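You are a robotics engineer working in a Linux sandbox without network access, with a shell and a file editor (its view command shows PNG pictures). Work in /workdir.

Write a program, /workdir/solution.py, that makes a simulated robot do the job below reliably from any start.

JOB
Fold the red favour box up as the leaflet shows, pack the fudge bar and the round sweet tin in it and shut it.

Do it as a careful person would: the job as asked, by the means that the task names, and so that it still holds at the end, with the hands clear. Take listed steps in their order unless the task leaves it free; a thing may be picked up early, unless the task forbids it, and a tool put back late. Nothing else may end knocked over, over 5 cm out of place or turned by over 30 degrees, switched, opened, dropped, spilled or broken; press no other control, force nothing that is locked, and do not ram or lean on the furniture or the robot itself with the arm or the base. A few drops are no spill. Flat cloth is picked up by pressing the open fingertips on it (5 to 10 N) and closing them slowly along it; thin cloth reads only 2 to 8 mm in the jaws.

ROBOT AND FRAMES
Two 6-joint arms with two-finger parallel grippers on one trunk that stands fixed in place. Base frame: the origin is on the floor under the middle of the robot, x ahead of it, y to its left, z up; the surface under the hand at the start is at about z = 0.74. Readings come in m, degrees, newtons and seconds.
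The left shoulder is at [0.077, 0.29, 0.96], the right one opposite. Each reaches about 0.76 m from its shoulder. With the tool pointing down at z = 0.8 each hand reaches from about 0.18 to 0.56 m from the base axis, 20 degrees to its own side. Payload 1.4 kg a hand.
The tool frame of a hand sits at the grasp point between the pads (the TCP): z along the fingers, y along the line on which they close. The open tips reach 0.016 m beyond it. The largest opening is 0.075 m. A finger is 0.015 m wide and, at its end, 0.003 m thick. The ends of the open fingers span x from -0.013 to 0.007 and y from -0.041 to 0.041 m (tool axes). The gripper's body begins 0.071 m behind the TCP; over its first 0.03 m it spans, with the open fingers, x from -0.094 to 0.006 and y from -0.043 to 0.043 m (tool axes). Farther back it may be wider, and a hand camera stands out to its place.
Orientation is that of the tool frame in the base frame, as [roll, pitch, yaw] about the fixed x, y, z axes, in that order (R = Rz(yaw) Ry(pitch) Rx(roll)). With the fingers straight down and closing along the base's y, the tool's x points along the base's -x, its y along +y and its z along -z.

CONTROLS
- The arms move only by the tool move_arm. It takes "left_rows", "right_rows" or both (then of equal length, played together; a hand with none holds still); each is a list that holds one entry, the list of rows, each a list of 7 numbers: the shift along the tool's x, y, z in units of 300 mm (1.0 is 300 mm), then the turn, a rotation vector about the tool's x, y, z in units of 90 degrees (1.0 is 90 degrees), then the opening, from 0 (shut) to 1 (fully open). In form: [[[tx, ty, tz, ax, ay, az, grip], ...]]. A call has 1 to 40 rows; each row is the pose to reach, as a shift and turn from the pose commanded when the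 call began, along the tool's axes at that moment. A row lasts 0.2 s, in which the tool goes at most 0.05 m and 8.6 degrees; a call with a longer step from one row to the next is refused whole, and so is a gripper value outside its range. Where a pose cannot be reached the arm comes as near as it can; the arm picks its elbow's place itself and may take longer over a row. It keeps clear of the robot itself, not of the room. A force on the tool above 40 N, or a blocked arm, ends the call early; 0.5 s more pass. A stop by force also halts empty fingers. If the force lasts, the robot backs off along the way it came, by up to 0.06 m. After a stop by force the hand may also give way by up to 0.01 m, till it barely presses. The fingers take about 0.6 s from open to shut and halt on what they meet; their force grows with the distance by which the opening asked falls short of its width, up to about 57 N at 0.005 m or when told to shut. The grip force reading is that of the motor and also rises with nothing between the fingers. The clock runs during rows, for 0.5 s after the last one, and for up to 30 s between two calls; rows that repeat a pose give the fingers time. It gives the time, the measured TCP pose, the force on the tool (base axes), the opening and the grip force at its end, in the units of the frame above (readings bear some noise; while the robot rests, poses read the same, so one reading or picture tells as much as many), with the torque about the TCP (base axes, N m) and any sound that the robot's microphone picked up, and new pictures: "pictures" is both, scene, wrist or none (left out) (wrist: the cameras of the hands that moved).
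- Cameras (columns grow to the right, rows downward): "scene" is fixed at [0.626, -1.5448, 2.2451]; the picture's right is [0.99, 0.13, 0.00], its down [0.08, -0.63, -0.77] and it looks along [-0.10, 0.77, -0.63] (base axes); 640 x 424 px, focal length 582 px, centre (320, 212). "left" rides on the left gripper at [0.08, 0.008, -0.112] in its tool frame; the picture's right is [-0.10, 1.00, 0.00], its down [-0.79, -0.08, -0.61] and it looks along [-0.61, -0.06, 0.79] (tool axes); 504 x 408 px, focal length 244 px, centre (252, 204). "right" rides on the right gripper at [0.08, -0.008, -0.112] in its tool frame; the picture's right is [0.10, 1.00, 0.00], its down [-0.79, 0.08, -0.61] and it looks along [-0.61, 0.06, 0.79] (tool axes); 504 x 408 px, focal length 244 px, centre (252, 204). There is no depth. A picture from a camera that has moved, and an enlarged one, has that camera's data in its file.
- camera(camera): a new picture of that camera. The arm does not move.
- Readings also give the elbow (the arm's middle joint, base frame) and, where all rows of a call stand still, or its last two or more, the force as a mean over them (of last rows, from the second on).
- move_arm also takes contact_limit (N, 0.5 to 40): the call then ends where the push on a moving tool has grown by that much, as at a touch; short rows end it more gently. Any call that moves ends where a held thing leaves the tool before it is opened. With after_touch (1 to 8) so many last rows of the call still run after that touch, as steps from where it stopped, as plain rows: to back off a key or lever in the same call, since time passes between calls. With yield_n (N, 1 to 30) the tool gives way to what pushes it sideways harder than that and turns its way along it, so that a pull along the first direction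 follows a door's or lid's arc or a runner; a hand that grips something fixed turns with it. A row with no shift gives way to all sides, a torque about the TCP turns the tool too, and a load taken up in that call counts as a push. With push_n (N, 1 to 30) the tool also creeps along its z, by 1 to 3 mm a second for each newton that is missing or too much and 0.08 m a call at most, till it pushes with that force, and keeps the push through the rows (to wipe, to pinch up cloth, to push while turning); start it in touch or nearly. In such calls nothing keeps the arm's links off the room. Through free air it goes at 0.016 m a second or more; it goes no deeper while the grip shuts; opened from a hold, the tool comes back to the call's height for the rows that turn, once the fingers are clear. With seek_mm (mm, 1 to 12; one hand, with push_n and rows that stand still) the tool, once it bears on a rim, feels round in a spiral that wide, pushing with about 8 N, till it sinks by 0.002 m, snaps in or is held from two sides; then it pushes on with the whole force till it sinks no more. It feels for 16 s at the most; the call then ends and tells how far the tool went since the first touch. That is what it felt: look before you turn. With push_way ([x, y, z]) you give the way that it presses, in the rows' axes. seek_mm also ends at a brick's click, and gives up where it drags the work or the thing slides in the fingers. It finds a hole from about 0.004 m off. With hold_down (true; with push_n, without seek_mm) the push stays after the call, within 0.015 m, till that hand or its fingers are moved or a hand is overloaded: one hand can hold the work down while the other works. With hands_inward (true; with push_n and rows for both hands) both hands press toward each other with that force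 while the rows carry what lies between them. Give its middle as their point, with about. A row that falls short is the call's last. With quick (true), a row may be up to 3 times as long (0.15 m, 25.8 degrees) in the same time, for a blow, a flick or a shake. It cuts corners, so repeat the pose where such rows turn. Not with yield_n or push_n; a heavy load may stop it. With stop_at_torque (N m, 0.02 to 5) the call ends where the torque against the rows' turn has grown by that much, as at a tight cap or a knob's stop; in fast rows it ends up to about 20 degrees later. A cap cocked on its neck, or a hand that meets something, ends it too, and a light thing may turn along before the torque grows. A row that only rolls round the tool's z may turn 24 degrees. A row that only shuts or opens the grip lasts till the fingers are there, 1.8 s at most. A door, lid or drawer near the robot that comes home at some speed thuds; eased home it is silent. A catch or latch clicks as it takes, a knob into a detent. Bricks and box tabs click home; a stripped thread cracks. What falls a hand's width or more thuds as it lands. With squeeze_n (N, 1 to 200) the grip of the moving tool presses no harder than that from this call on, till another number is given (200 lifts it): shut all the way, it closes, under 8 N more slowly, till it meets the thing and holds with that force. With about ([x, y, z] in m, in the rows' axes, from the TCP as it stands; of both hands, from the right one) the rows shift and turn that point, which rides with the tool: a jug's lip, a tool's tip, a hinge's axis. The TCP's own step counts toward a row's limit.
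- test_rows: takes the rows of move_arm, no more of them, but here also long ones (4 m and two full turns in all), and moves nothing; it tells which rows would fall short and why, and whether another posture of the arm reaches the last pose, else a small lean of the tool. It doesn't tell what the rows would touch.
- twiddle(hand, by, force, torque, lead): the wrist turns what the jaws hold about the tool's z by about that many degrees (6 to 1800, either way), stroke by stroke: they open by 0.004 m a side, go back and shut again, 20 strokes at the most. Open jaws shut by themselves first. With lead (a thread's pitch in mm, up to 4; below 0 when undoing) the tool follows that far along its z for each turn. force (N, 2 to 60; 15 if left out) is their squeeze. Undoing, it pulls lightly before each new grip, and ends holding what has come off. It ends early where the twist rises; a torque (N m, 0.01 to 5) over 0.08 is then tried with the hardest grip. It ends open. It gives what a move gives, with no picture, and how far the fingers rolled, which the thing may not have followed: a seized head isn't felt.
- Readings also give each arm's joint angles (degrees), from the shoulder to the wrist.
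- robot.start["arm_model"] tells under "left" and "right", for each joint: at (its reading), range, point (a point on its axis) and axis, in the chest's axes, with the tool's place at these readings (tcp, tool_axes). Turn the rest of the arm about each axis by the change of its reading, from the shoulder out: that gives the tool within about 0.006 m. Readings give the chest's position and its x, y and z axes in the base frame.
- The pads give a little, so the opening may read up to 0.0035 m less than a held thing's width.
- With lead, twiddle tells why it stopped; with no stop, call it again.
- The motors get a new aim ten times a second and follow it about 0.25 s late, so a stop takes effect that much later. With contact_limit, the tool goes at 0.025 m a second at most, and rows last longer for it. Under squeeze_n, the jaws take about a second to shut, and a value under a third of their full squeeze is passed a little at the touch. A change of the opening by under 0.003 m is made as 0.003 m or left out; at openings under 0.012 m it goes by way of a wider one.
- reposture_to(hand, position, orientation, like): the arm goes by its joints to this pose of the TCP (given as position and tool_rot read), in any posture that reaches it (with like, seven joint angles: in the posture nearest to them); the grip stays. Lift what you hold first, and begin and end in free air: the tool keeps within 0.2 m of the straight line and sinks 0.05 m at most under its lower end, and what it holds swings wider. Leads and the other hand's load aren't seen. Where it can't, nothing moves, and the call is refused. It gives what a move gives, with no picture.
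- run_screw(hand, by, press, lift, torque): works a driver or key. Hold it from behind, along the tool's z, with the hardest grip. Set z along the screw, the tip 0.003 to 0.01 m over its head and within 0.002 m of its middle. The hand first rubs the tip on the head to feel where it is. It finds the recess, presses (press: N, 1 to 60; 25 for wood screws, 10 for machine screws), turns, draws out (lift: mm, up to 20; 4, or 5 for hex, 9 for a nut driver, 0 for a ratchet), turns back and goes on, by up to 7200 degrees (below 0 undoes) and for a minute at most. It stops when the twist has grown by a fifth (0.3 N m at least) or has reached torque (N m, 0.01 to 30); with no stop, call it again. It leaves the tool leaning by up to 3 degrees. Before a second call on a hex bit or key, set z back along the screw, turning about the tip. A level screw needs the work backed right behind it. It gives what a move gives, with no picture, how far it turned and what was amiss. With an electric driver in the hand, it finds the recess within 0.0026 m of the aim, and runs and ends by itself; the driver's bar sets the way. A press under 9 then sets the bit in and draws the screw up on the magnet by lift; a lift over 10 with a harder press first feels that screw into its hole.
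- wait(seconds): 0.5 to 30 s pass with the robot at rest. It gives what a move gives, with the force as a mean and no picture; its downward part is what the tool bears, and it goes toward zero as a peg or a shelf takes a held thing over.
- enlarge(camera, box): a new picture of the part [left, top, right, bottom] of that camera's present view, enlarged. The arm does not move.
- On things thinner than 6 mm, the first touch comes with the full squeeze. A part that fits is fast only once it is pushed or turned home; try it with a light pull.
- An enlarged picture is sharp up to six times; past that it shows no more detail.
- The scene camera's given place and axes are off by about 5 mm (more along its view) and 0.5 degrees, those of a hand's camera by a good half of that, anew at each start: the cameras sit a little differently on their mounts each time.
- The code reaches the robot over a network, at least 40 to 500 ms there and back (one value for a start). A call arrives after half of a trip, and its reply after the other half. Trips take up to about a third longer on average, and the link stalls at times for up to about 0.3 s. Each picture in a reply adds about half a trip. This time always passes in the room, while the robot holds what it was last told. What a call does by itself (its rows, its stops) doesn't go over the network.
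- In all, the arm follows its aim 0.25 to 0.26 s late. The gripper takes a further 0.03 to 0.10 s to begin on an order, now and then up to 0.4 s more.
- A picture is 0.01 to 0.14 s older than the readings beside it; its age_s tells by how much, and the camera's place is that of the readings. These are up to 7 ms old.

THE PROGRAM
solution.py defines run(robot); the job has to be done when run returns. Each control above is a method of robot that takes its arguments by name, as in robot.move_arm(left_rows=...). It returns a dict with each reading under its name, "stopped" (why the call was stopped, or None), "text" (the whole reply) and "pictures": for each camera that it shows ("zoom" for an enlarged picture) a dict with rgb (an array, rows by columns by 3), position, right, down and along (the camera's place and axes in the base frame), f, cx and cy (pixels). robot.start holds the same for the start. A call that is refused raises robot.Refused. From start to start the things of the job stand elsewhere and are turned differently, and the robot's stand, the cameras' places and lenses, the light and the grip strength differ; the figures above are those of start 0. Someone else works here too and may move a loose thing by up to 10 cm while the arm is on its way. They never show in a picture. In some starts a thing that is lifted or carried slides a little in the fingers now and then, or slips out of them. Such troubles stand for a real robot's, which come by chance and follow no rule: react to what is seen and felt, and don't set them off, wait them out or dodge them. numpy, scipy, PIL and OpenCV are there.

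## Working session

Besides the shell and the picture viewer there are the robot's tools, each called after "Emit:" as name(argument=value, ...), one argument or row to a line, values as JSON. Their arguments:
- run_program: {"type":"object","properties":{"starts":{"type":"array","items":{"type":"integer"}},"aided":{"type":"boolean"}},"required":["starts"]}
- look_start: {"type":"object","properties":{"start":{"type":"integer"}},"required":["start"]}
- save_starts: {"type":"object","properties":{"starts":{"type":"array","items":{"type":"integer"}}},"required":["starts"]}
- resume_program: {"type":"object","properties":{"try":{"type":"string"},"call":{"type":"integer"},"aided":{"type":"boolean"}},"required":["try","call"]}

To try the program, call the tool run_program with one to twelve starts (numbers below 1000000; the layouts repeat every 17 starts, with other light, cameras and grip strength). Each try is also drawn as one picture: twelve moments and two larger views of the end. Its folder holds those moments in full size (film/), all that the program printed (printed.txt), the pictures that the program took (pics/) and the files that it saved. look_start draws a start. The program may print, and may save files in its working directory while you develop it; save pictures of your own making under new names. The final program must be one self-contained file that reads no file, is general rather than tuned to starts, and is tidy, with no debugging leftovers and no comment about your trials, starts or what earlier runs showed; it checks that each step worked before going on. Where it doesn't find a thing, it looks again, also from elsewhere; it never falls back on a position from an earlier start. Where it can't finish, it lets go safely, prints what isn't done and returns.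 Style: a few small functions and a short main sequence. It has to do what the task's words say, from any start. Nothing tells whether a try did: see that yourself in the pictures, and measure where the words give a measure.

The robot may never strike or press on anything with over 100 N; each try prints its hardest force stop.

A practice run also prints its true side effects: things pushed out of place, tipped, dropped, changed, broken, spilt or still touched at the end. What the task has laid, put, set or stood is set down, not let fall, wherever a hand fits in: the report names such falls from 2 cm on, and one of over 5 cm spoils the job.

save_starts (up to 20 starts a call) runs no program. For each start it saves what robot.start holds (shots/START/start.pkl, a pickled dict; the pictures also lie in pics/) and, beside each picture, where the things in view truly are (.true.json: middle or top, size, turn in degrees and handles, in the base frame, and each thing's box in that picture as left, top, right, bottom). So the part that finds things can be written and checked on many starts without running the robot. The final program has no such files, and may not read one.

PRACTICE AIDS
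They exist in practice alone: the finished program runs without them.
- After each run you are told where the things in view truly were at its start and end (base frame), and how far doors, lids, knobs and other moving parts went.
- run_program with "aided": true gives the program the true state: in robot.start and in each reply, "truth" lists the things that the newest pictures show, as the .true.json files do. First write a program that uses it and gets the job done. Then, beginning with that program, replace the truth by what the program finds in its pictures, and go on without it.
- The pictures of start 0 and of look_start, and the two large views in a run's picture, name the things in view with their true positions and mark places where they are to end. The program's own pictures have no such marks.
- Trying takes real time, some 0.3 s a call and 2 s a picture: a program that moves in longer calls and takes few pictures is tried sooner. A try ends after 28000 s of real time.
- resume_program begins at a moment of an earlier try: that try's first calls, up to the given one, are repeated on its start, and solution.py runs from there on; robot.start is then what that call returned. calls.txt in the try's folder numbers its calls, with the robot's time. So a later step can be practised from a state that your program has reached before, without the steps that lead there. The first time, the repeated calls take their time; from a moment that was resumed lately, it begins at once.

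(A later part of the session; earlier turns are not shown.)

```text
truly, parts that move: red favour box back wall turns from 90 (shut) to 0 (open) degrees: -0 at the start, -0.1 to 122.8 on the way, 91.2 at the end; red favour box front wall turns from 90 (shut) to 0 (open) degrees: 0 at the start, 0 to 135.8 on the way, 89.2 at the end; red favour box right outer wall turns from 90 (shut) to 0 (open) degrees: 0 at the start, -0.1 to 90.4 on the way, 89.6 at the end; red favour box right back ear turns from 90 (shut) to 0 (open) degrees: 0 at the start, 0 to 90.1 on the way, 89.6 at the end; red favour box right front ear turns from 90 (shut) to 0 (open) degrees: -0 at the start, -1.8 to 90 on the way, 89.6 at the end; red favour box right wall top turns from 90 (shut) to 0 (open) degrees: 0 at the start, 0 to 97.9 on the way, 92 at the end; red favour box left outer wall turns from 90 (shut) to 0 (open) degrees: 0 at the start, 0 to 90 on the way, 89.6 at the end; red favour box left back ear turns from 90 (shut) to 0 (open) degrees: 0 at the start, 0 to 89.6 on the way, 89.6 at the end
The box is folded, packed and shut.

start 112: the program ran to its end; ended at 1025 s after 525 calls; force stops 0; side effects: none; picture: runs/087_start112/film.png
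truly, at the start (base frame, m): red favour box middle [0.265, 0.15, 0.741], turned -37.0 degrees; fudge bar middle [0.592, -0.046, 0.758], turned -151.0 degrees; red favour box inside top [0.267, 0.153, 0.743], turned -37.0 degrees; round sweet tin middle [0.637, -0.141, 0.759], turned -155.0 degrees; red favour box right back ear middle [0.431, 0.147, 0.741], turned to 0.0 degrees (shut 90.0, open 0.0); red favour box back wall middle [0.324, 0.229, 0.741], turned to -0.0 degrees (shut 90.0, open 0.0); red favour box right outer wall middle [0.377, 0.065, 0.741], turned to 0.0 degrees (shut 90.0, open 0.0); red favour box right lid wing middle [0.48, 0.235, 0.741], turned to 0.0 degrees (shut 90.0, open 0.0); red favour box lid middle [0.382, 0.307, 0.741], turned to 0.0 degrees (shut 90.0, open 0.0); red favour box right wall top middle [0.406, 0.044, 0.741], turned to 0.0 degrees (shut 90.0, open 0.0); red favour box right inner wall middle [0.434, 0.023, 0.741], turned to 0.0 degrees (shut 90.0, open 0.0); red favour box right front ear middle [0.314, -0.009, 0.741], turned to -0.0 degrees (shut 90.0, open 0.0); red favour box front wall middle [0.205, 0.071, 0.741], turned to 0.0 degrees (shut 90.0, open 0.0); red favour box left back ear middle [0.215, 0.309, 0.741], turned to 0.0 degrees (shut 90.0, open 0.0); red favour box tuck flap middle [0.439, 0.382, 0.741], turned to -0.0 degrees (shut 90.0, open 0.0); red favour box left lid wing middle [0.286, 0.381, 0.741], turned to 0.0 degrees (shut 90.0, open 0.0)
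truly, at the end (base frame, m): red favour box left wall top middle [0.314, 0.213, 0.806], turned to 92.7 degrees (shut 90.0, open 0.0); red favour box left outer wall middle [0.312, 0.215, 0.774], turned to 89.6 degrees (shut 90.0, open 0.0); red favour box left lid wing middle [0.319, 0.207, 0.78], turned to 89.1 degrees (shut 90.0, open 0.0); red favour box left inner wall middle [0.316, 0.21, 0.774], turned to 86.7 degrees (shut 90.0, open 0.0); red favour box lid middle [0.382, 0.133, 0.804], turned to 90.9 degrees (shut 90.0, open 0.0); red favour box back wall middle [0.432, 0.175, 0.774], turned to 91.2 degrees (shut 90.0, open 0.0); red favour box right wall top middle [0.449, 0.052, 0.807], turned to 86.1 degrees (shut 90.0, open 0.0); red favour box front wall middle [0.33, 0.089, 0.774], turned to 89.2 degrees (shut 90.0, open 0.0); red favour box right lid wing middle [0.444, 0.058, 0.78], turned to 89.1 degrees (shut 90.0, open 0.0); red favour box right outer wall middle [0.451, 0.049, 0.774], turned to 89.6 degrees (shut 90.0, open 0.0); red favour box right inner wall middle [0.447, 0.055, 0.775], turned to 93.3 degrees (shut 90.0, open 0.0); leaflet middle [0.587, 0.462, 0.873], turned -42.0 degrees; sweets parts board middle [0.615, -0.093, 0.744], turned -154.0 degrees
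truly, parts that move: red favour box right back ear turns from 90 (shut) to 0 (open) degrees: 0 at the start, 0 to 90.1 on the way, 89.6 at the end; red favour box back wall turns from 90 (shut) to 0 (open) degrees: -0 at the start, -0.1 to 122.3 on the way, 91.2 at the end; red favour box right outer wall turns from 90 (shut) to 0 (open) degrees: 0 at the start, -0.1 to 90.4 on the way, 89.6 at the end; red favour box right lid wing turns from 90 (shut) to 0 (open) degrees: 0 at the start, -0.2 to 89.1 on the way, 89.1 at the end; red favour box lid turns from 90 (shut) to 0 (open) degrees: 0 at the start, -1.5 to 90.9 on the way, 90.9 at the end; red favour box right wall top turns from 90 (shut) to 0 (open) degrees: 0 at the start, 0 to 95 on the way, 86.1 at the end; red favour box right inner wall turns from 90 (shut) to 0 (open) degrees: 0 at the start, 0 to 110 on the way, 93.3 at the end; red favour box right front ear turns from 90 (shut) to 0 (open) degrees: -0 at the start, -2 to 90 on the way, 89.6 at the end
The box is folded, packed and shut.
```

```bash
cd /workdir/runs/087_start104; ls pics | grep png | awk -F_ '$1+0>280' | tr '\n' ' ' | cut -c1-1800; echo; ls ../087_start101/pics | grep png | awk -F_ '$1+0>195' | tr '\n' ' '| sed 's/.png//g' | cut -c1-1800; grep -E "plan raise_flap|plan roll" ../08[245]_*/log.txt | sed 's/.*start//; s/.log.txt//' | cut -c1-110
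```

```text
282_zoom.png 283_left.png 284_right.png 287_zoom.png 288_left.png 289_right.png 293_zoom.png 294_left.png 295_right.png 297_zoom.png 298_left.png 299_right.png 303_zoom.png 304_left.png 305_right.png 311_zoom.png 312_left.png 313_right.png 316_zoom.png 317_left.png 318_right.png 321_zoom.png 322_left.png 323_right.png 327_zoom.png 328_left.png 329_right.png 334_zoom.png 335_left.png 336_right.png 338_zoom.png 339_left.png 340_right.png 343_zoom.png 344_left.png 345_right.png 362_zoom.png 363_left.png 364_right.png 371_zoom.png 372_left.png 373_right.png 375_zoom.png 376_left.png 377_right.png 383_zoom.png 384_left.png 385_right.png 390_zoom.png 391_left.png 392_right.png 398_zoom.png 399_left.png 400_right.png 403_zoom.png 404_left.png 405_right.png 407_zoom.png 408_left.png 409_right.png 414_zoom.png 415_left.png 416_right.png 418_zoom.png 419_left.png 420_right.png 423_zoom.png 424_left.png 425_right.png 428_zoom.png 429_left.png 430_right.png 433_zoom.png 434_left.png 435_right.png 440_zoom.png 441_left.png 442_right.png 449_zoom.png 450_left.png 451_right.png 453_zoom.png 454_left.png 455_right.png 457_zoom.png 458_left.png 459_right.png 464_zoom.png 465_left.png 466_right.png 471_zoom.png 472_left.png 473_right.png 480_zoom.png 481_left.png 482_right.png 484_zoom.png 485_left.png 486_right.png 488_zoom.png 489_left.png 490_right.png 495_zoom.png 496_left.png 497_right.png 503_zoom.png 504_left.png 505_right.png 511_zoom.png 512_left.png 513_right.png 515_zoom.png 516_left.png 517_right.png 519_zoom.png 520_left.png 521_right.png 527_zoom.png 528_left.png 529_right.png 534_zoom.png 535_left.png 536_right.png 

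198_zoom 199_left 200_right 206_zoom 207_left 208_right 210_zoom 211_left 212_right 216_zoom 217_left 218_right 220_zoom 221_left 222_right 225_zoom 226_left 227_right 230_zoom 231_left 232_right 236_zoom 237_left 238_right 241_zoom 242_left 243_right 247_zoom 248_left 249_right 252_zoom 253_left 254_right 260_zoom 261_left 262_right 267_zoom 268_left 269_right 274_zoom 275_left 276_right 279_zoom 280_left 281_right 284_zoom 285_left 286_right 290_zoom 291_left 292_right 297_zoom 298_left 299_right 301_zoom 302_left 303_right 306_zoom 307_left 308_right 310_zoom 311_left 312_right 349_zoom 350_left 351_right 357_zoom 358_left 359_right 361_zoom 362_left 363_right 368_zoom 369_left 370_right 372_zoom 373_left 374_right 380_zoom 381_left 382_right 384_zoom 385_left 386_right 391_zoom 392_left 393_right 395_zoom 396_left 397_right 
54:? plan roll_flap l 8:h24 9:h21
73:? plan roll_flap r 7:h24 8:h32 9:h32 10:h47
```

```bash
cd /workdir/dev; cat > mp.py <<'E'
"""mp.py RUN cam,cam cols n n n: montage of looks by number of the zoom picture"""
import sys,cv2,numpy as np
run,cams,cols=sys.argv[1],sys.argv[2].split(','),int(sys.argv[3]);I=[]
for n in map(int,sys.argv[4:]):
    for c in cams:
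        im=cv2.imread(f'/workdir/runs/{run}/pics/{n+["zoom","left","right"].index(c):03d}_{c}.png')
        if c=='zoom': h,w=im.shape[:2];im=im[h//12:h*11//12,w//8:w*7//8]
        im=cv2.resize(im,(1260//cols,1020//cols),interpolation=cv2.INTER_AREA);cv2.putText(im,str(n),(3,16),0,.6,(0,255,0),2);I.append(im)
I+=[I[0]*0]*(-len(I)%cols)
cv2.imwrite('/workdir/pics/z.png',np.vstack([np.hstack(I[i:i+cols]) for i in range(0,len(I),cols)]))
E
python3 mp.py 087_start101 zoom 4 210 216 220 225 230 236 241 247 252 260 267 274 279 284 290 297; cp ../pics/z.png ../pics/z1.png; python3 mp.py 087_start104 zoom,left 4 371 375 383 390 398 403
```

```text
(no output)
```

View /workdir/pics/z.png

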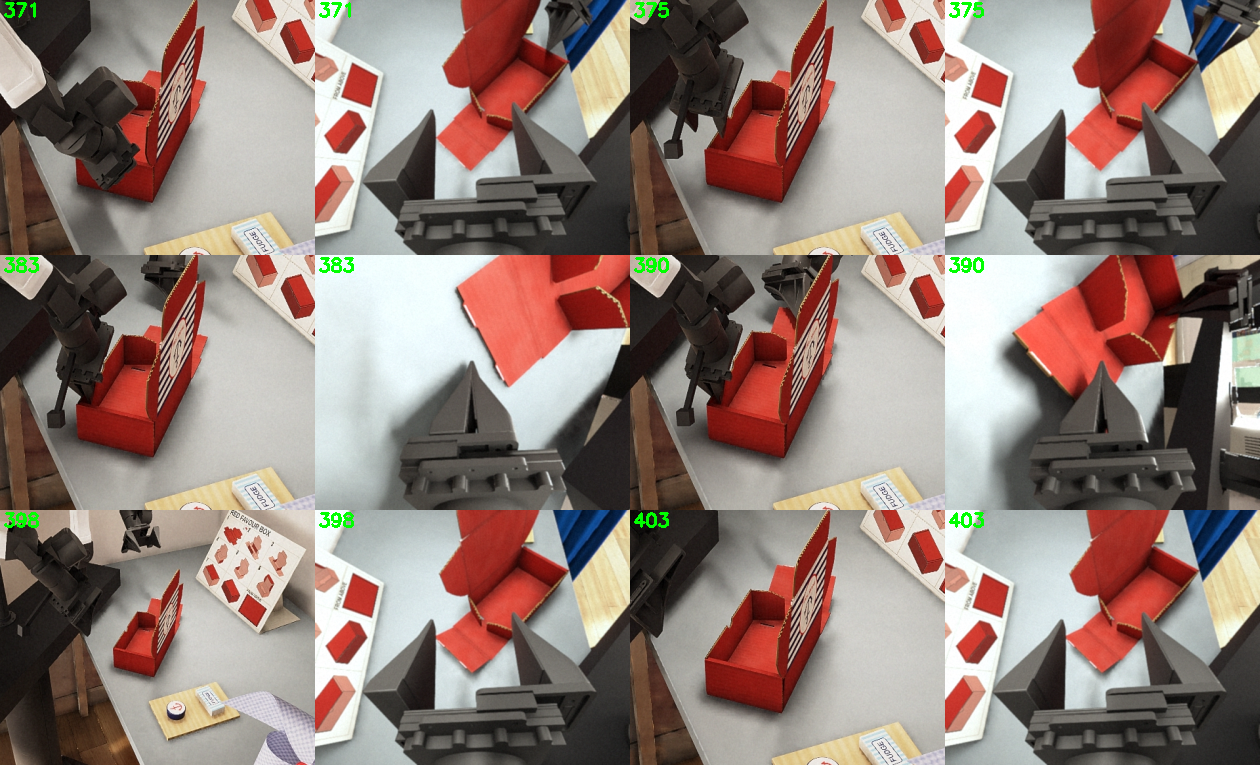

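View /workdir/pics/z1.png

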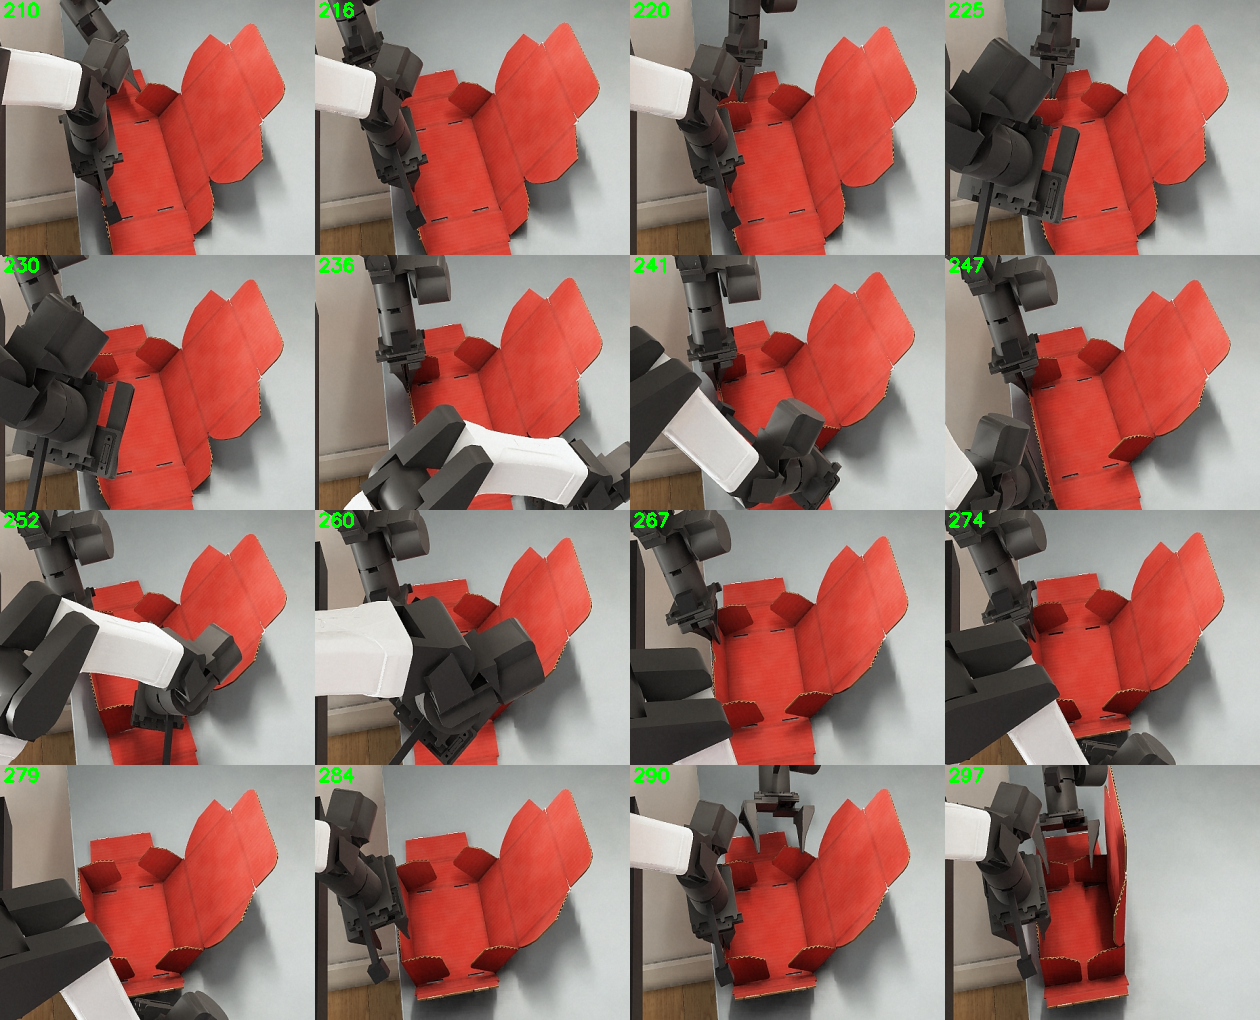

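```bash
cd /workdir/dev; python3 mp.py 087_start101 zoom,right 4 236 241 301 306 310 349; cp ../pics/z.png ../pics/z1.png; python3 - <<'E'
import cv2,numpy as np
P='/workdir/runs/087_start104/pics/'
a=cv2.imread(P+'376_left.png')[90:290,180:400];b=cv2.imread(P+'384_left.png')[0:240,240:504];c=cv2.imread(P+'391_left.png')[0:260,120:406]
cv2.imwrite('/workdir/pics/z.png',np.hstack([cv2.resize(i,(440,400),interpolation=cv2.INTER_CUBIC) for i in (a,b,c)]))
E
sed -n '/^PANELS/,/^CREASES/p' src/a_geom.py; grep -n "ear" src/a_geom.py | head; cat ../runs/087_start104/pics/384_left.json | head -c 600
```

```text
PANELS = cut_blank()
CREASES = list(PANELS)[1:]
40:def bearing(y, x):
128:    swing = bearing(y, x)
130:    pitch = (bearing(R[..., 0, 2], R[..., 2, 2]) + 30) % 360 - 30
131:    lean, roll = bearing(-R[..., 1, 2], np.hypot(R[..., 1, 0], R[..., 1, 1])), bearing(R[..., 1, 0], R[..., 1, 1])
135:    shoulder = bearing(out, up) - bearing(fore * sin(bend), upper + fore * cos(bend))
136:    elbow = bend + bearing(0.06, 0.245)
144:        near = link_poses(hand, joints_for(hand, T).clip(LOWEST, HIGHEST))[-1]
145:        if np.allclose(near, T):
147:        T[:3, :3] = blend(T, near, 0.5)[:3, :3]
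148:    return near
{"position": [0.401, 0.4984, 0.8929], "right": [-0.5099, -0.7563, 0.41], "down": [-0.7528, 0.6229, 0.2129], "along": [-0.4164, -0.2001, -0.8869], "f": 243.6, "cx": 252.0, "cy": 204.0, "age_s": 0.048}
```

View /workdir/pics/z.png

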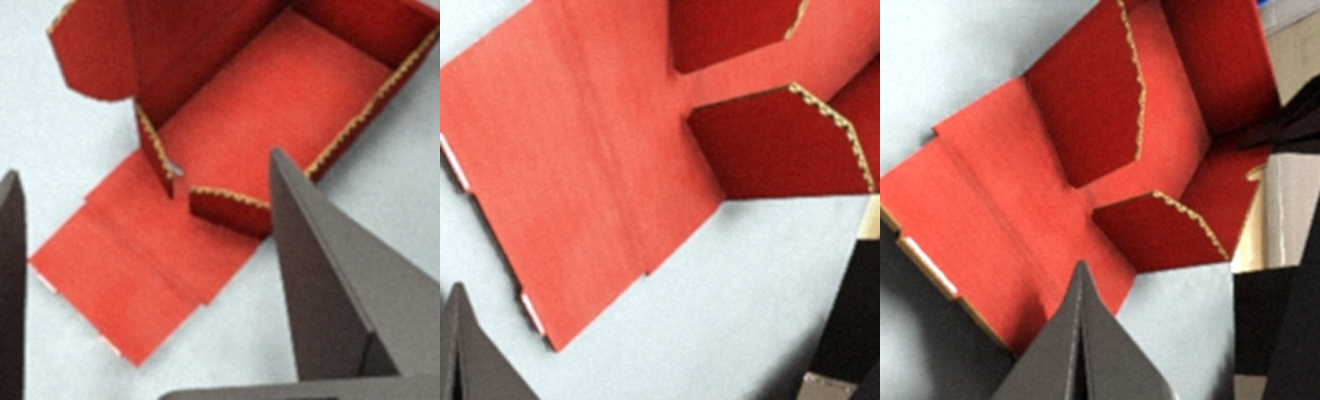

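View /workdir/pics/z1.png

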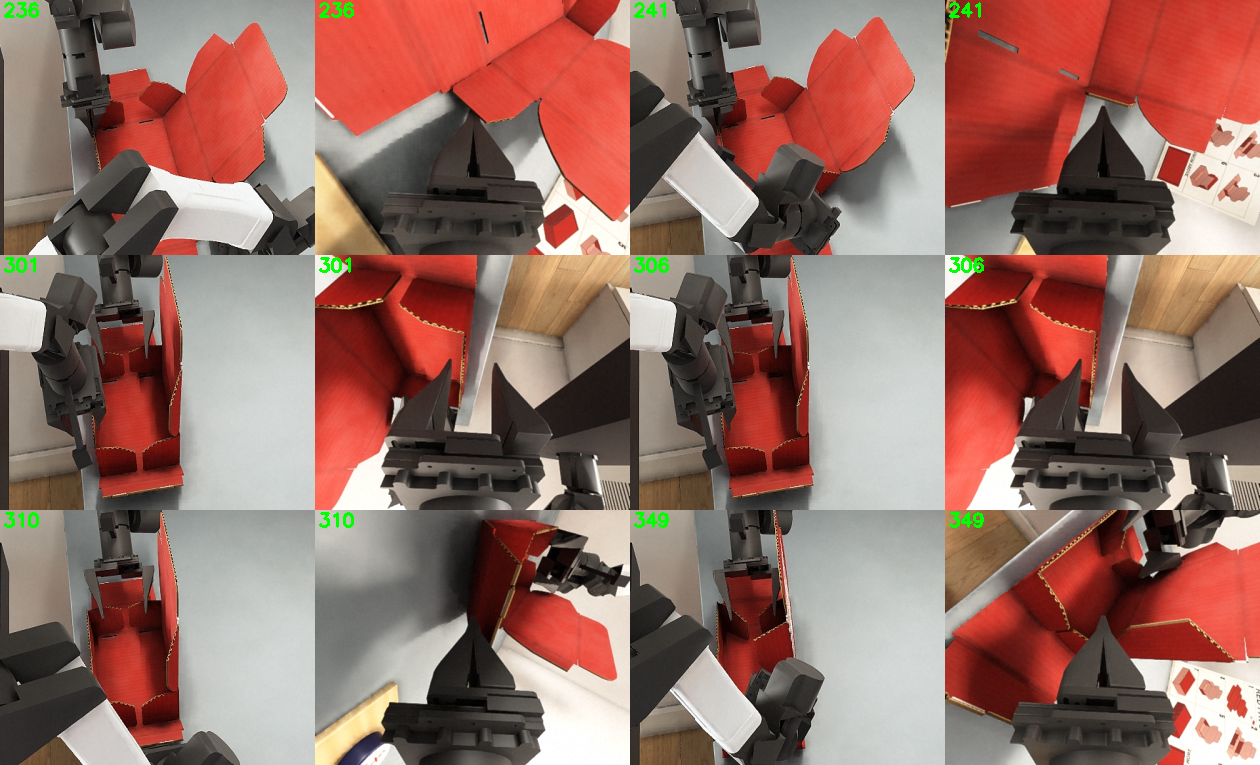

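```bash
cd /workdir/dev; wc -l src/*.py; cat > /tmp/e.py <<'E'
from ed import *
for n in ['fold_ears','raise_flap','prop_walls','fold_side']:
    show('g',n)
E
./py /tmp/e.py; grep -n "^def " src/g_folding.py
```

```text
  240 src/a_geom.py
  281 src/b_vision.py
  313 src/c_motion.py
  154 src/d_room.py
  202 src/e_rig.py
  236 src/f_handling.py
  388 src/g_folding.py
  230 src/h_main.py
 2044 total
def fold_ears(arm):
    for end, y, front in (("back", 102, 92), ("front", -92, 82)):
        ear = f"{arm.hand} {end} ear"
        if arm.rig.angle(ear) < 74:
            hold(arm.other, front)
            sweep(arm, ear, (155 * arm.side, y), 172, 2)
            require(arm.rig, ear, 72)
def raise_flap(arm):
    rig = arm.rig
    hold(arm.other, 75)
    curl = np.array([rig.angle(crease) for crease in flap(arm, 0, 0, 0)]) * (0, 1, 1)
    steps = [Step(tips_at(apply(rig.box, mm(x * arm.side, 0, z))), panels=rig.panels(flap(arm, *curl + angles)))
             for x, z, angles in ((268, 14, (0, 0, 0)), (192, 14, (30, 4, 3)), (188, 40, (34, 8, 7)))]
    steps += [pushing(rig, f"{arm.hand} inner wall", (x * arm.side, 0), flap(arm, *curl + angles), push, off)
              for x, angles, push, off in ((200, (42, 6, 5), 1, 0), (203, (60, 7, 6), 1.5, 0), (205, (78, 8, 7), 2, 0),
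                                           (205, (96, 10, 8), 2.5, 0), (205, (70, 3, 2), 0, 0), (205, (42, 0, 0), 0, 8))]
    steps = approach(arm, *steps)
    slip_under(arm, steps[:2], 13 if rig.locked else 9)
    rig.expect(flap(arm, *curl + (42, 2, 1)))
    arm.move(*steps[2:], pace=0.012)
    rig.look()
    require(rig, f"{arm.hand} outer wall", 28)
def prop_walls(rig):
    """Stand the front and the back wall just short of upright, and keep them so with the fingers' slanted edges on their left ears."""
    def bar(angle, push=0, above=0, raised=11):
        """One edge on the back ear, with its wall at this angle, and the other this far up over the front ear."""
        place = apply(inv(rig.box) @ rig.panels({"back wall": angle})["left back ear"], mm(-132, 127.5, 0))
        radial = unit((place - mm(0, 66.5, 0)) * (0, 1, 1))
        force = (push > 0) * np.cross(X, radial) * resistance(rig, "back wall", angle) / 0.068 - push * radial
        hand = pose(place + above * Z, -raised * X) @ hand_at((0, 0, 0), (sin(50), 0, -cos(50)), X, mm(-30, -40.5, -11))
        return Step(rig.box @ hand, JAWS, rig.box[:3, :3] @ force, mm(-30, -37.5, -11))

    def prop(backward):
        return bar(88, raised=0)._replace(force=rig.box[:3, :3] @ (0, backward, -30), point=mm(-30, 0, -11))

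    arm, backward = rig.left, 5
    hold(rig.right, 86)
    approach(arm, bar(rig.angle("back wall"), above=0.02))
    arm.trim()
    start = rig.angle("back wall")
    arm.move(bar(start, 0, 0.003), bar(start, 10), bar(start / 2 + 46, 12), bar(92, 14), bar(88, 15, raised=0), prop(0))
    let_go(rig.right)
    for _ in range(4):
        arm.move(prop(backward))
        rig.expect({"front wall": 88, "back wall": 89, "right outer wall": rig.angle("right outer wall")})
        rig.look()
        excess = rig.angle("back wall") - 87.9
        if abs(excess) < 1.8:
            break
        backward += np.clip(1.6 * excess, -6, 4)
    for crease, least in (("front wall", 80), ("back wall", 83), ("right outer wall", 25)):
        require(rig, crease, least)
def fold_side(arm):
    """Raise the outer wall on this hand's side, roll the inner wall over the ears and seat its tabs."""
    rig, outer = arm.rig, f"{arm.hand} outer wall"
    if not rig.clicks:
        carry(arm.other, SIDE_ZONE)
        if rig.angle(outer) < 28:
            hold(arm.other, 75)
            fold_ears(arm)
            raise_flap(arm)
        if rig.locked or rig.angle(outer) > 80:
            hold(arm.other, 90)
        else:
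            prop_walls(rig)
        roll_flap(arm)
    rig.lock([*flap(arm, 90, 90, 90), "front wall", "back wall"])
    flatten_top(arm)
    if not rig.clicks:
        rig.expect(flap(arm, 90, 90, 90) | flap(arm, 48, 45, 55) | (SPRUNG_BACK if arm is rig.right else {}))
        raise Failed(f"the tabs of the {arm.hand} inner wall have not clicked home")
    rig.clicks = 0
16:def ratchet_front(arm):
35:def scoop_front(arm):
53:def overfold_front(arm):
61:def fold_front_wall(rig):
78:def lift_floor(arm):
100:def fold_back_wall(rig):
127:def fold_ears(arm):
136:def fold_all_ears(rig):
142:def flap(arm, outer, top, inner):
148:def raise_flap(arm):
165:def prop_walls(rig):
197:def roll_flap(arm):
232:def seat_tabs(arm, nip):
243:def stroke_down(arm, nip):
257:def flatten_top(arm):
269:def fold_side(arm):
291:def fold_wing(arm):
302:def fold_tuck(rig):
309:def closing_force(rig, place, torque, radial):
315:def lower_lid(arm):
332:def brace(arm):
349:def shut_lid(rig):
```

```bash
cd /workdir/dev; sed -n 1,15p src/g_folding.py; sed -n 124,147p src/g_folding.py; sed -n 195,268p src/g_folding.py; sed -n 165,230p src/h_main.py
```

```text
# ---------------------------------------------------------------- the leaflet's steps

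SLANT = unit(np.array([-32.0, 0, -33]))
SPRUNG_BACK = {"front wall": 77, "back wall": 63}

# Where the arms can do each step: the box's least and greatest x, y and yaw, then places (mm) that the hands need.
PINCH_ZONE = (0.345, 0.04, -88), (0.395, 0.26, -25), (-145, -70, 60), (-60, -130, 100), (70, -155, 110)
BACK_ZONE = (0.35, -0.06, -93), (0.365, 0.18, -87), (-200, -125, 115)
SIDE_ZONE = (0.345, -0.06, -93), (0.365, 0.2, -87), (290, 0, 25), (-290, 0, 25), (420, 0, 130), (-420, 0, 130)
WING_ZONE = (0.365, 0.04, -79), (0.385, 0.15, -73), (-330, 60, 190)
TUCK_ZONE = (0.39, 0.18, -91), (0.405, 0.205, -87)
ASIDE_ZONE = (0.33, 0.2, -91), (0.35, 0.22, -80)
SHUT_ZONE = (0.365, 0, -49), (0.415, 0.13, -42), (0, 200, 120), (20, -220, 40)


    require(rig, "back wall", 48)


def fold_ears(arm):
    for end, y, front in (("back", 102, 92), ("front", -92, 82)):
        ear = f"{arm.hand} {end} ear"
        if arm.rig.angle(ear) < 74:
            hold(arm.other, front)
            sweep(arm, ear, (155 * arm.side, y), 172, 2)
            require(arm.rig, ear, 72)


def fold_all_ears(rig):
    carry(rig.right, SIDE_ZONE)
    for arm in rig.arms:
        fold_ears(arm)


def flap(arm, outer, top, inner):
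    """The angles of the three creases of a side flap, and of the ears that it pushes in."""
    ears = {f"{arm.hand} {end} ear": 90 for end in ("front", "back") if outer > 70}
    return {f"{arm.hand} outer wall": outer, f"{arm.hand} wall top": top, f"{arm.hand} inner wall": inner} | ears




def roll_flap(arm):
    """The leading finger rolls the inner wall over the ears while the other backs the outer wall; then the jaws nip both."""
    rig, inner, out = arm.rig, f"{arm.hand} inner wall", arm.side * arm.rig.box[:3, 0]

    def rolling(x, off, angles, jaws, inward, down, tolerance):
        panels = rig.panels(flap(arm, *np.maximum(angles, now)))
        place = apply(panels[inner], mm(x * arm.side, 0, -1.4 - off))
        return one_finger(place, out, jaws, -inward * out - down * Z, panels, tolerance)

    def inside(x, z, angle, jaws, down):
        return one_finger(apply(rig.box, mm(x * arm.side, 0, z)), out, jaws, -down * Z, rig.panels(flap(arm, 90, 90, angle)))

    now = [rig.angle(crease) for crease in flap(arm, 0, 0, 0)]
    if now[0] > 80:
        steps = [inside(82, 90, 90, 0.045, 0), inside(82, 27, 90, 0.045, 0)]
    else:
        steps = [rolling(216, 12, now, 0, 0, 0, 70), rolling(214, 0, (58, 10, 8), 0.02, 2, 0, 60),
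                 rolling(213, 0, (78, 20, 12), 0.06, 2, 1, 45), rolling(212, 0, (91, 50, 12), JAWS, 2, 2, 30),
                 rolling(211, 0, (91, 76, 13), JAWS, 2, 3, 20), rolling(212, 0, (91, 95, 25), JAWS, 1, 3, 0),
                 rolling(214, 0, (90, 95, 48), 0.058, 0, 3, 0), inside(82, 27, 62, 0.035, 3)]
    *steps, nip = approach(arm, *steps, inside(84, 10, 72, 0.026, 3), inside(84, 10, 72, 0.026, 0), inside(100, 15, 90, 0.01, 0))
    require(rig, f"{arm.hand} outer wall", 25)
    rig.expect(flap(arm, 48, 45, 55))
    for _ in range(3):
        with suppress(Failed):
            arm.move(*steps, pace=0.012)
        short = norm((arm.tool - nip.pose)[:3, 3])
        if short < 0.035:
            return seat_tabs(arm, nip.pose)
        if short > 0.07:
            break
        steps = [Step(arm.tool, 0.05), Step(pose(0.018 * Z) @ steps[-3].pose, 0.05), *steps[-3:]]
    raise Failed(f"the {inner} does not roll over")


def seat_tabs(arm, nip):
    """Stroke the double wall down till it clicks, and come off it."""
    for again in range(4):
        if not arm.rig.clicks:
            with suppress(Failed):
                if again:
                    arm.move(Step(pose(0.004 * Z) @ nip, 0.02), pace=0.012)
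                stroke_down(arm, nip)
    arm.move(*(Step(pose(up * Z) @ nip, jaws) for up, jaws in ((0, 0.03), (0.01, 0.045), (0.08, 0.045))), squeeze_n=200)


def stroke_down(arm, nip):
    """Nip the double wall, bear down and ease the grip till it slips, which draws the tabs into their slots."""
    arm.move(Step(nip), Step(nip), squeeze_n=200)
    arm.clench(0)
    rig, grip, slipped = arm.rig, arm.tool, 0
    for squeeze in (30, 22, 22, 16):
        if rig.clicks < 2:
            slipped = (arm.tool - grip)[2, 3] if norm(arm.felt) < 30 else slipped
            with suppress(Failed):
                arm.move(*[Step(pose(slipped * Z) @ grip, 0, rig.box[:3, :3] @ (10 * arm.side, 0, -30))] * 3, squeeze_n=squeeze)
    arm.move(Step(pose(0.003 * Z) @ arm.tool))
    arm.move(Step(arm.tool, 0.02), squeeze_n=200)


def flatten_top(arm):
    """Press the top of the double wall flat with the fingers' slanted edges."""
    box = arm.rig.box
    slants, edge = ATTITUDES[:, :3, :3] @ SLANT @ box[:3, :3], mm(-18, 0, 1)
    attitudes = ATTITUDES[(arm.side * slants[:, 0] > 0.5) & (abs(slants[:, 2] - 0.15) < 0.15)]
    tops = pose(apply(box, mm(101 * arm.side, 0, 70))) @ attitudes @ pose(-edge)
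    above, top = approach(arm, Step(pose(0.02 * Z) @ tops), Step(tops, 0, -10 * Z, edge, touching=True, holding=True))
    arm.trim()
    arm.bear_down(top, 26)
    arm.move(Step(arm.tool), above)


    rig = arm.rig
    name = arm.load or min(rig.unpacked, key=lambda good: reach_to(arm, rig.room.things[good][:3, 3]))
    bring_to_hand(arm, name)
    carry(arm, SHUT_ZONE, 3)
    for hand in rig.arms:
        let_go(hand)
    stand_by(arm.other)
    rig.look()
    for _ in range(4):
        if norm((rig.room.things[name] - rig.box)[:2, 3]) < 0.17 and seen_in_box(arm, name):
            shift_from_wall(arm, name)
            return rig.unpacked.remove(name)
        locate(rig, name)
        pick_up(arm, name)
        set_down(arm, places_at_hand(arm) if arm.makeshift else places_in_box(rig, name))
    raise Failed(f"the {name} is not in the box")


# ---------------------------------------------------------------- the job

def clear_hands(rig):
    """Let go of the box and take the empty hands away from it."""
    for arm in sorted(rig.arms, key=lambda arm: arm.has_box):
        with suppress(Failed):
            let_go(arm)
        with suppress(Failed):
            if not arm.load:
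                jaws, close = min(arm.width + 0.015, JAWS), arm.clearance(arm.joints, arm.width).min() < 0.05
                arm.move(Step(arm.tool, jaws), Step(arm.tool @ pose(-0.05 * close * Z), jaws), squeeze_n=200)
        with suppress(Failed):
            if not arm.load:
                stand_by(arm)


def attempt(rig, step, *arguments):
    """Do a step; where it fails, stand back, look at the box anew and try again."""
    for tries_left in (4, 3, 2, 1, 0):
        try:
            return step(*arguments)
        except Failed as trouble:
            if not tries_left:
                raise
            print(f"Trying again: {trouble}.")
            clear_hands(rig)
            rig.expect({crease: min(rig.angle(crease), SPRUNG_BACK.get(crease, 90)) for crease in CREASES - rig.known.keys()})
            with suppress(Failed):
                rig.look(0.6, 0.3, 180)


def run(robot):
    rig = Rig(robot)
    left, right = rig.arms
    steps = [(survey, rig), (fold_front_wall, rig), (fold_back_wall, rig), (fold_all_ears, rig),
             (fold_side, right), (fold_side, left), (fold_wing, left), (fold_wing, right), (fold_tuck, rig),
             (bring_to_hand, right, "fudge bar"), (carry, right, SHUT_ZONE), (pack, right), (pack, right), (shut_lid, rig)]
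    try:
        while steps:
            attempt(rig, *steps[0])
            del steps[0]
        print("The box is folded, packed and shut.")
    except Failed as trouble:
        print(f"Stopped, as {trouble}. Not done:", ", ".join(step.__name__.replace("_", " ") for step, *_ in steps))
        with suppress(Failed):
            if right.load:
                set_down(right, rig.room.things[right.load])
    clear_hands(rig)
```

```bash
cd /workdir/dev; cat src/f_handling.py; ls /workdir; ls /workdir/tries 2>/dev/null | tail -20
```

```text
# ---------------------------------------------------------------- handling card

def rest_after(angle):
    """Where a crease comes to rest once it has been bent this far."""
    return 0.6 * (angle - 22)


def resistance(rig, crease, angle):
    """The torque that it takes to hold a crease at this angle."""
    corners = apply(inv(PANELS[crease].hinge), PANELS[crease].outline)
    length = np.ptp(corners[abs(corners[:, 1]) < 1e-4, 0])
    return 4.5 * length * np.radians(np.clip(angle - rig.angle(crease) + 4, 0, 20))


def pushing(rig, panel, at, angles=None, push=0, off=0):
    """The shut fingertips on, or `off` mm from, a panel's outer face, at this place of the flat blank (mm)."""
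    panels = rig.panels(angles)
    return Step(tips_at(apply(panels[panel], mm(*at, -1.4 - off))), force=push * panels[panel][:3, 2], panels=panels)


def clamping(rig, panel, at, angles=None, jaws=0, back=0):
    """The jaws round a panel, with the tips at this place of the flat blank (mm) or drawn back from it."""
    panels = rig.panels(angles)
    poses = panels[panel] @ tips_at(mm(*at, 0), closing_along(Z)) @ pose(-back * Z)
    return Step(poses, jaws, panels=panels, touching=True, holding=True)


def one_finger(place, toward, jaws, force, panels, tolerance=0):
    """One fingertip of the open jaws at this place and the other one in this direction."""
    attitudes = closing_along(toward, tolerance)
    poses = tips_at(place, attitudes) @ pose(np.outer(np.sign(attitudes[:, :3, 1] @ toward) * jaws / 2, Y))
    return Step(poses, jaws, force, panels=panels, touching=not tolerance)


def require(rig, crease, least):
    if rig.angle(crease) < least:
        raise Failed(f"the {crease} is not folded far enough")


def settle(arm):
    """The front wall lies between the pads: move the box and the wall to match."""
    rig = arm.rig
    if not 0.001 < arm.width < 0.005:
        raise Failed(f"the {arm.hand} hand has not got the front wall")
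    hinge = rig.hinge("front wall")
    tool = inv(hinge) @ arm.tool
    normal, along = Y if rig.locked else tool[:3, 1] * np.sign(tool[1, 1]), tool[0, 3] * X
    shift = pose(along + (tool[:3, 3] - along) @ normal / normal[1] * Y, bearing(-normal[0], normal[1]) * Z)
    rig.expect_box(hinge @ shift @ pose(-along) @ inv(hinge) @ rig.box)
    rig.tracker.state[slot("front wall")] = 90 + np.degrees(np.arcsin(normal[2]))
    rig.bent.discard("front wall")
    arm.preload, arm.aim, arm.has_box = arm.preload + arm.aim - arm.joints, arm.joints, True


def bend_front(arm, *stops):
    """Turn the held front wall to each of these angles, pressing down with the force given for it."""
    rig, hinge = arm.rig, arm.rig.hinge("front wall")
    grasp = inv(hinge @ spin(X, rig.angle("front wall"))) @ arm.goal
    arm.move(*(Step(hinge @ spin(X, angle) @ grasp, force=-down * Z) for angle, down in stops))
    rig.tracker.state[slot("front wall")] = stops[-1][0]


def let_go(arm):
    """Open the jaws and draw the hand back along its fingers."""
    if arm.has_box:
        tool, arm.has_box = arm.tool, False
        if "front wall" not in arm.rig.known:
            arm.rig.expect({"front wall": 75})
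        arm.move(Step(tool), Step(tool, 0.04), Step(tool @ pose(-0.055 * Z), 0.04))


def take_hold(arm):
    """Grip the front wall at this hand's end."""
    rig = arm.rig
    rig.look()
    y, slant = (-104, 52) if rig.locked and arm is rig.left else (-98, 62)
    grip = clamping(rig, "front wall", (55 * arm.side, y), {"front wall": max(rig.angle("front wall"), 72)}, 0.046)
    cameras = bearing(*(grip.pose[:, :3, 0] @ grip.panels["front wall"][:3, :2] * (arm.side, 1)).T)
    grip = grip._replace(pose=grip.pose[abs(cameras - slant) < 5])
    above, grip = approach(arm, grip._replace(pose=grip.pose @ pose(-0.06 * Z)), grip)
    arm.move(above, grip, Step(grip.pose))
    settle(arm)


def hold(arm, angle=82):
    """Have this hand alone hold the box by its front wall, and that wall, if still free, at this angle."""
    if not arm.has_box:
        let_go(arm.other)
        stand_by(arm.other)
        take_hold(arm)
    bend_front(arm, (arm.rig.known.get("front wall", angle), 12))


def crowding(rig, places, hands=(), lift=np.eye(4)):
    """How badly the box, and hands at these points of its frame (mm), would lack room at each x, y and yaw."""
    card = np.concatenate([apply(inv(rig.box) @ T, RIMS[name][0][::3]) for name, T in rig.panels().items()])
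    poses = on_table(*places.T) @ lift
    gaps = [rig.room.gap(apply(poses, card), 0.017), *(rig.room.gap(apply(poses, mm(hand)), 0.005) for hand in hands)]
    gaps += [rig.room.to_edge[cell_of(apply(poses, 0.8 * PANELS["floor"].outline))]]
    return sum(((0.03 - gap.min(1)).clip(0) / 0.011)**3 for gap in gaps)


def free_place(rig, low, high, *hands):
    """An x, y and yaw for the box, in or near this range, that is close by and has room for hands at these points."""
    here, slack = rig.tracker.state[SLIDE], np.array([0.03, 0.05, 16])
    places = np.r_[[here], RANDOM.uniform(low - slack, high + slack, (5000, 3))]
    costs = crowding(rig, places, hands) + norm((places - places.clip(low, high)) / (0.01, 0.02, 5), axis=1)**2
    return places[(costs + norm((places - here) / (0.1, 0.1, 30), axis=1) + 0.5 * (places != here).any(1)).argmin()]


def box_is_at(rig, place, slack=1):
    return (abs(place - rig.tracker.state[SLIDE]) < np.multiply(slack, (0.008, 0.01, 3))).all()


def way_to(rig, place, lifts):
    """Poses that lead the box to this x, y and yaw past the things round it, with the first of these lifts that will do."""
    here = rig.tracker.state[SLIDE]
    detours = RANDOM.normal(0, 0.3 * norm((place - here) / (1, 1, 250)), (600, 3)).clip(-0.08, 0.08)
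    turns = (here + place) / 2 + detours * (1, 1, 250)
    ways = np.r_[np.linspace(here, turns, 6), np.linspace(turns, place, 6)[1:]]
    strides = norm(np.diff(ways, axis=0) / (0.01, 0.01, 2.5), axis=2)
    costs = [60 * rank + sum(stride * (0.1 * stride + crowding(rig, places, [(0, -125, 115)], lift))
                             for stride, places in zip(strides, ways[1:-1])) for rank, lift in enumerate(lifts)]
    rank, best = divmod(np.argmin(costs), len(turns))
    return on_table(*ways[:, best].T) @ lifts[rank]


def tipping(holder, tilt):
    """The move, in its own frame, that tips the box about its edge on the holding hand's side."""
    edge = 245 if holder.rig.angle(f"{holder.hand} outer wall") < 20 else 108
    pivot = pose(mm(holder.side * edge, 0, 0))
    return pose(0.002 * Z) @ pivot @ spin(Y, holder.side * tilt) @ inv(pivot)


def gliding(arm, place, ahead):
    """Poses with the fingertips at this place in which friction along this way neither lifts them nor digs them in."""
    poses = tips_at(place, ATTITUDES[ATTITUDES[:, 2, 2] < -cos(50)])
    links = link_poses(arm.hand, joints_for(arm.hand, poses))
    up, along = (joint_torques(links, place, force) / np.sqrt(STIFFNESS) for force in (Z, ahead))
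    return poses[abs((up * along).sum(1)) < 0.6 * (up * up).sum(1)]


def drag(arm, zone):
    """Slide the flat blank into this zone under the fingertips. It lags behind them, and turns like a trailer."""
    rig, place, inertia = arm.rig, free_place(arm.rig, *zone), 0.033
    spots = mm(*[(x, y, 1.4) for x, y in ((0, 55), *product((-70, 70), (-30, 100, 225)), (-150, 0), (150, 0))] * 3)
    shares, misses = np.repeat((1, 0.6, 0.3), len(spots) // 3)[:, None], np.zeros(len(spots))
    for slack in np.linspace(1.5, 3, 8):
        if box_is_at(rig, place, slack):
            return
        starts, goals = apply(rig.box, spots), apply(on_table(*place), spots)
        levers, strokes = starts - starts[0], shares * (goals - starts)
        turns = np.degrees(np.cross(levers, strokes)[:, 2] / (inertia + norm(levers, axis=1)**2))
        boxes = pose(starts + strokes) @ spin(Z, turns) @ pose(-starts) @ rig.box
        awkward = np.maximum(abs(norm(starts - FOOT[arm.hand], axis=1) - 0.47) - 0.11, 0.27 - starts[:, 0]).clip(0)
        costs = crowding(rig, np.c_[boxes[:, :2, 3], turn_of(rig.box)[2] + turns]) + awkward / 0.001
        best = (costs + (misses + norm(apply(boxes, spots) - goals, axis=2).mean(1)) / 0.003).argmin()
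        stroke, ahead = strokes[best], unit(strokes[best])
        hands = gliding(arm, starts[best], ahead)
        _, *steps = approach(arm, Step(pose(0.03 * Z) @ hands),
                             *(Step(pose(shift) @ hands, 0, 7 * ahead - 15 * Z, holding=True) for shift in (0 * Z, stroke + 0.007 * ahead)))
        rig.expect_box(boxes[best])
        down = arm.bear_down(steps[0], 15)
        arm.move(*(Step(step.pose, 0, 7 * ahead - down * Z) for step in steps), pace=0.012)
        arm.move(Step(steps[1].pose), Step(pose(0.06 * Z) @ steps[1].pose))
        rig.look()
        misses += (spots == spots[best]).all(1) * max(0, norm((rig.box - boxes[best])[:3, 3]) - 0.015)
    raise Failed("the box does not follow the hand")


def carry(arm, zone, slack=1):
    """Take the box by its front wall to a free place in this zone; once its walls are locked, just off the table."""
    rig, place = arm.rig, free_place(arm.rig, *zone)
    for _ in range(3):
        if not box_is_at(rig, place, slack):
            hold(arm)
            stand_by(arm.other)
            way = way_to(rig, place, [pose(0.006 * Z * ("left outer wall" in rig.locked)), tipping(arm, 7)])
            grasp = inv(rig.box) @ arm.goal
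            rig.expect_box(way[-1])
            arm.move(*(Step(T @ grasp) for T in way))
            arm.move(Step(pose(0.001 * Z) @ rig.box @ grasp), pace=0.005)
            settle(arm)
            hold(arm)
            rig.look()
    if not box_is_at(rig, place, 3):
        raise Failed("the box does not follow the hand")


def sweep(arm, crease, at, far, press):
    """Fold a panel over to this angle with the shut fingertips, press it there with this force, and let it spring back."""
    rig, start, rest = arm.rig, arm.rig.angle(crease), rest_after(far)
    lever = apply(inv(PANELS[crease].hinge), mm(*at, 0))[1]
    swaying = {} if rig.locked else {"lid": (0, 14, 28)}
    stops = [(angle, resistance(rig, crease, angle) / lever, 0) for angle in np.linspace(start, far, 2 + int((far - start) / 22))]
    stops = [(start, 0, 15), *stops, (far, press, 0), ((far + rest) / 2, 0, 3), (rest, 0, 10)]
    steps = approach(arm, *(pushing(rig, crease, at, {crease: angle} | swaying, push, off) for angle, push, off in stops))
    rig.expect({crease: rest})
    arm.move(*steps)
    rig.look()


def twist(arm, crease, at, far):
    """Take a panel in the jaws and turn it about its crease to this angle, which spares the panel that bears it."""
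    rig, rest = arm.rig, rest_after(far) + 4
    angles = [*np.linspace(rig.angle(crease), far, 6), (far + rest) / 2, rest]
    steps = [clamping(rig, crease, at, jaws=0.04, back=back) for back in (0.05, 0)]
    steps += [clamping(rig, crease, at, {crease: angle}) for angle in angles]
    steps += [clamping(rig, crease, at, {crease: rest}, 0.03, back) for back in (0, 0.055)]
    steps = approach(arm, *steps)
    arm.move(*steps[:3])
    if not 0.001 < arm.width < 0.005:
        arm.move(*steps[1::-1])
        raise Failed(f"the {arm.hand} hand has not got the {crease}")
    rig.expect({crease: rest})
    arm.move(*steps[3:])
    rig.look()


def slip_under(arm, steps, tilt):
    """Make these steps while the other hand tips the box by this angle."""
    box, level = arm.rig.box, arm.other.goal
    arm.other.move(Step(box @ tipping(arm.other, tilt) @ inv(box) @ level))
    if arm.other.width > CARD + 0.0005:
        raise Failed("the box has slipped in the fingers")
    arm.move(*steps, pace=0.012)
    arm.other.move(Step(pose(0.003 * Z) @ level), pace=0.005)


def pin(arm, spots, panels=None):
    """Press the card down at one of these spots (mm), keeping clear of these poses of the panels."""
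    poses = np.concatenate([tips_at(apply(arm.rig.box, mm(*spot, 1.4))) for spot in spots])
    down, = arm.begin(Step(pose(0.035 * Z) @ poses), Step(poses, 0, -10 * Z, panels=panels, holding=True))
    arm.bear_down(down, 24)


__pycache__
dev
pics
runs
shots
solution.py
start0
```

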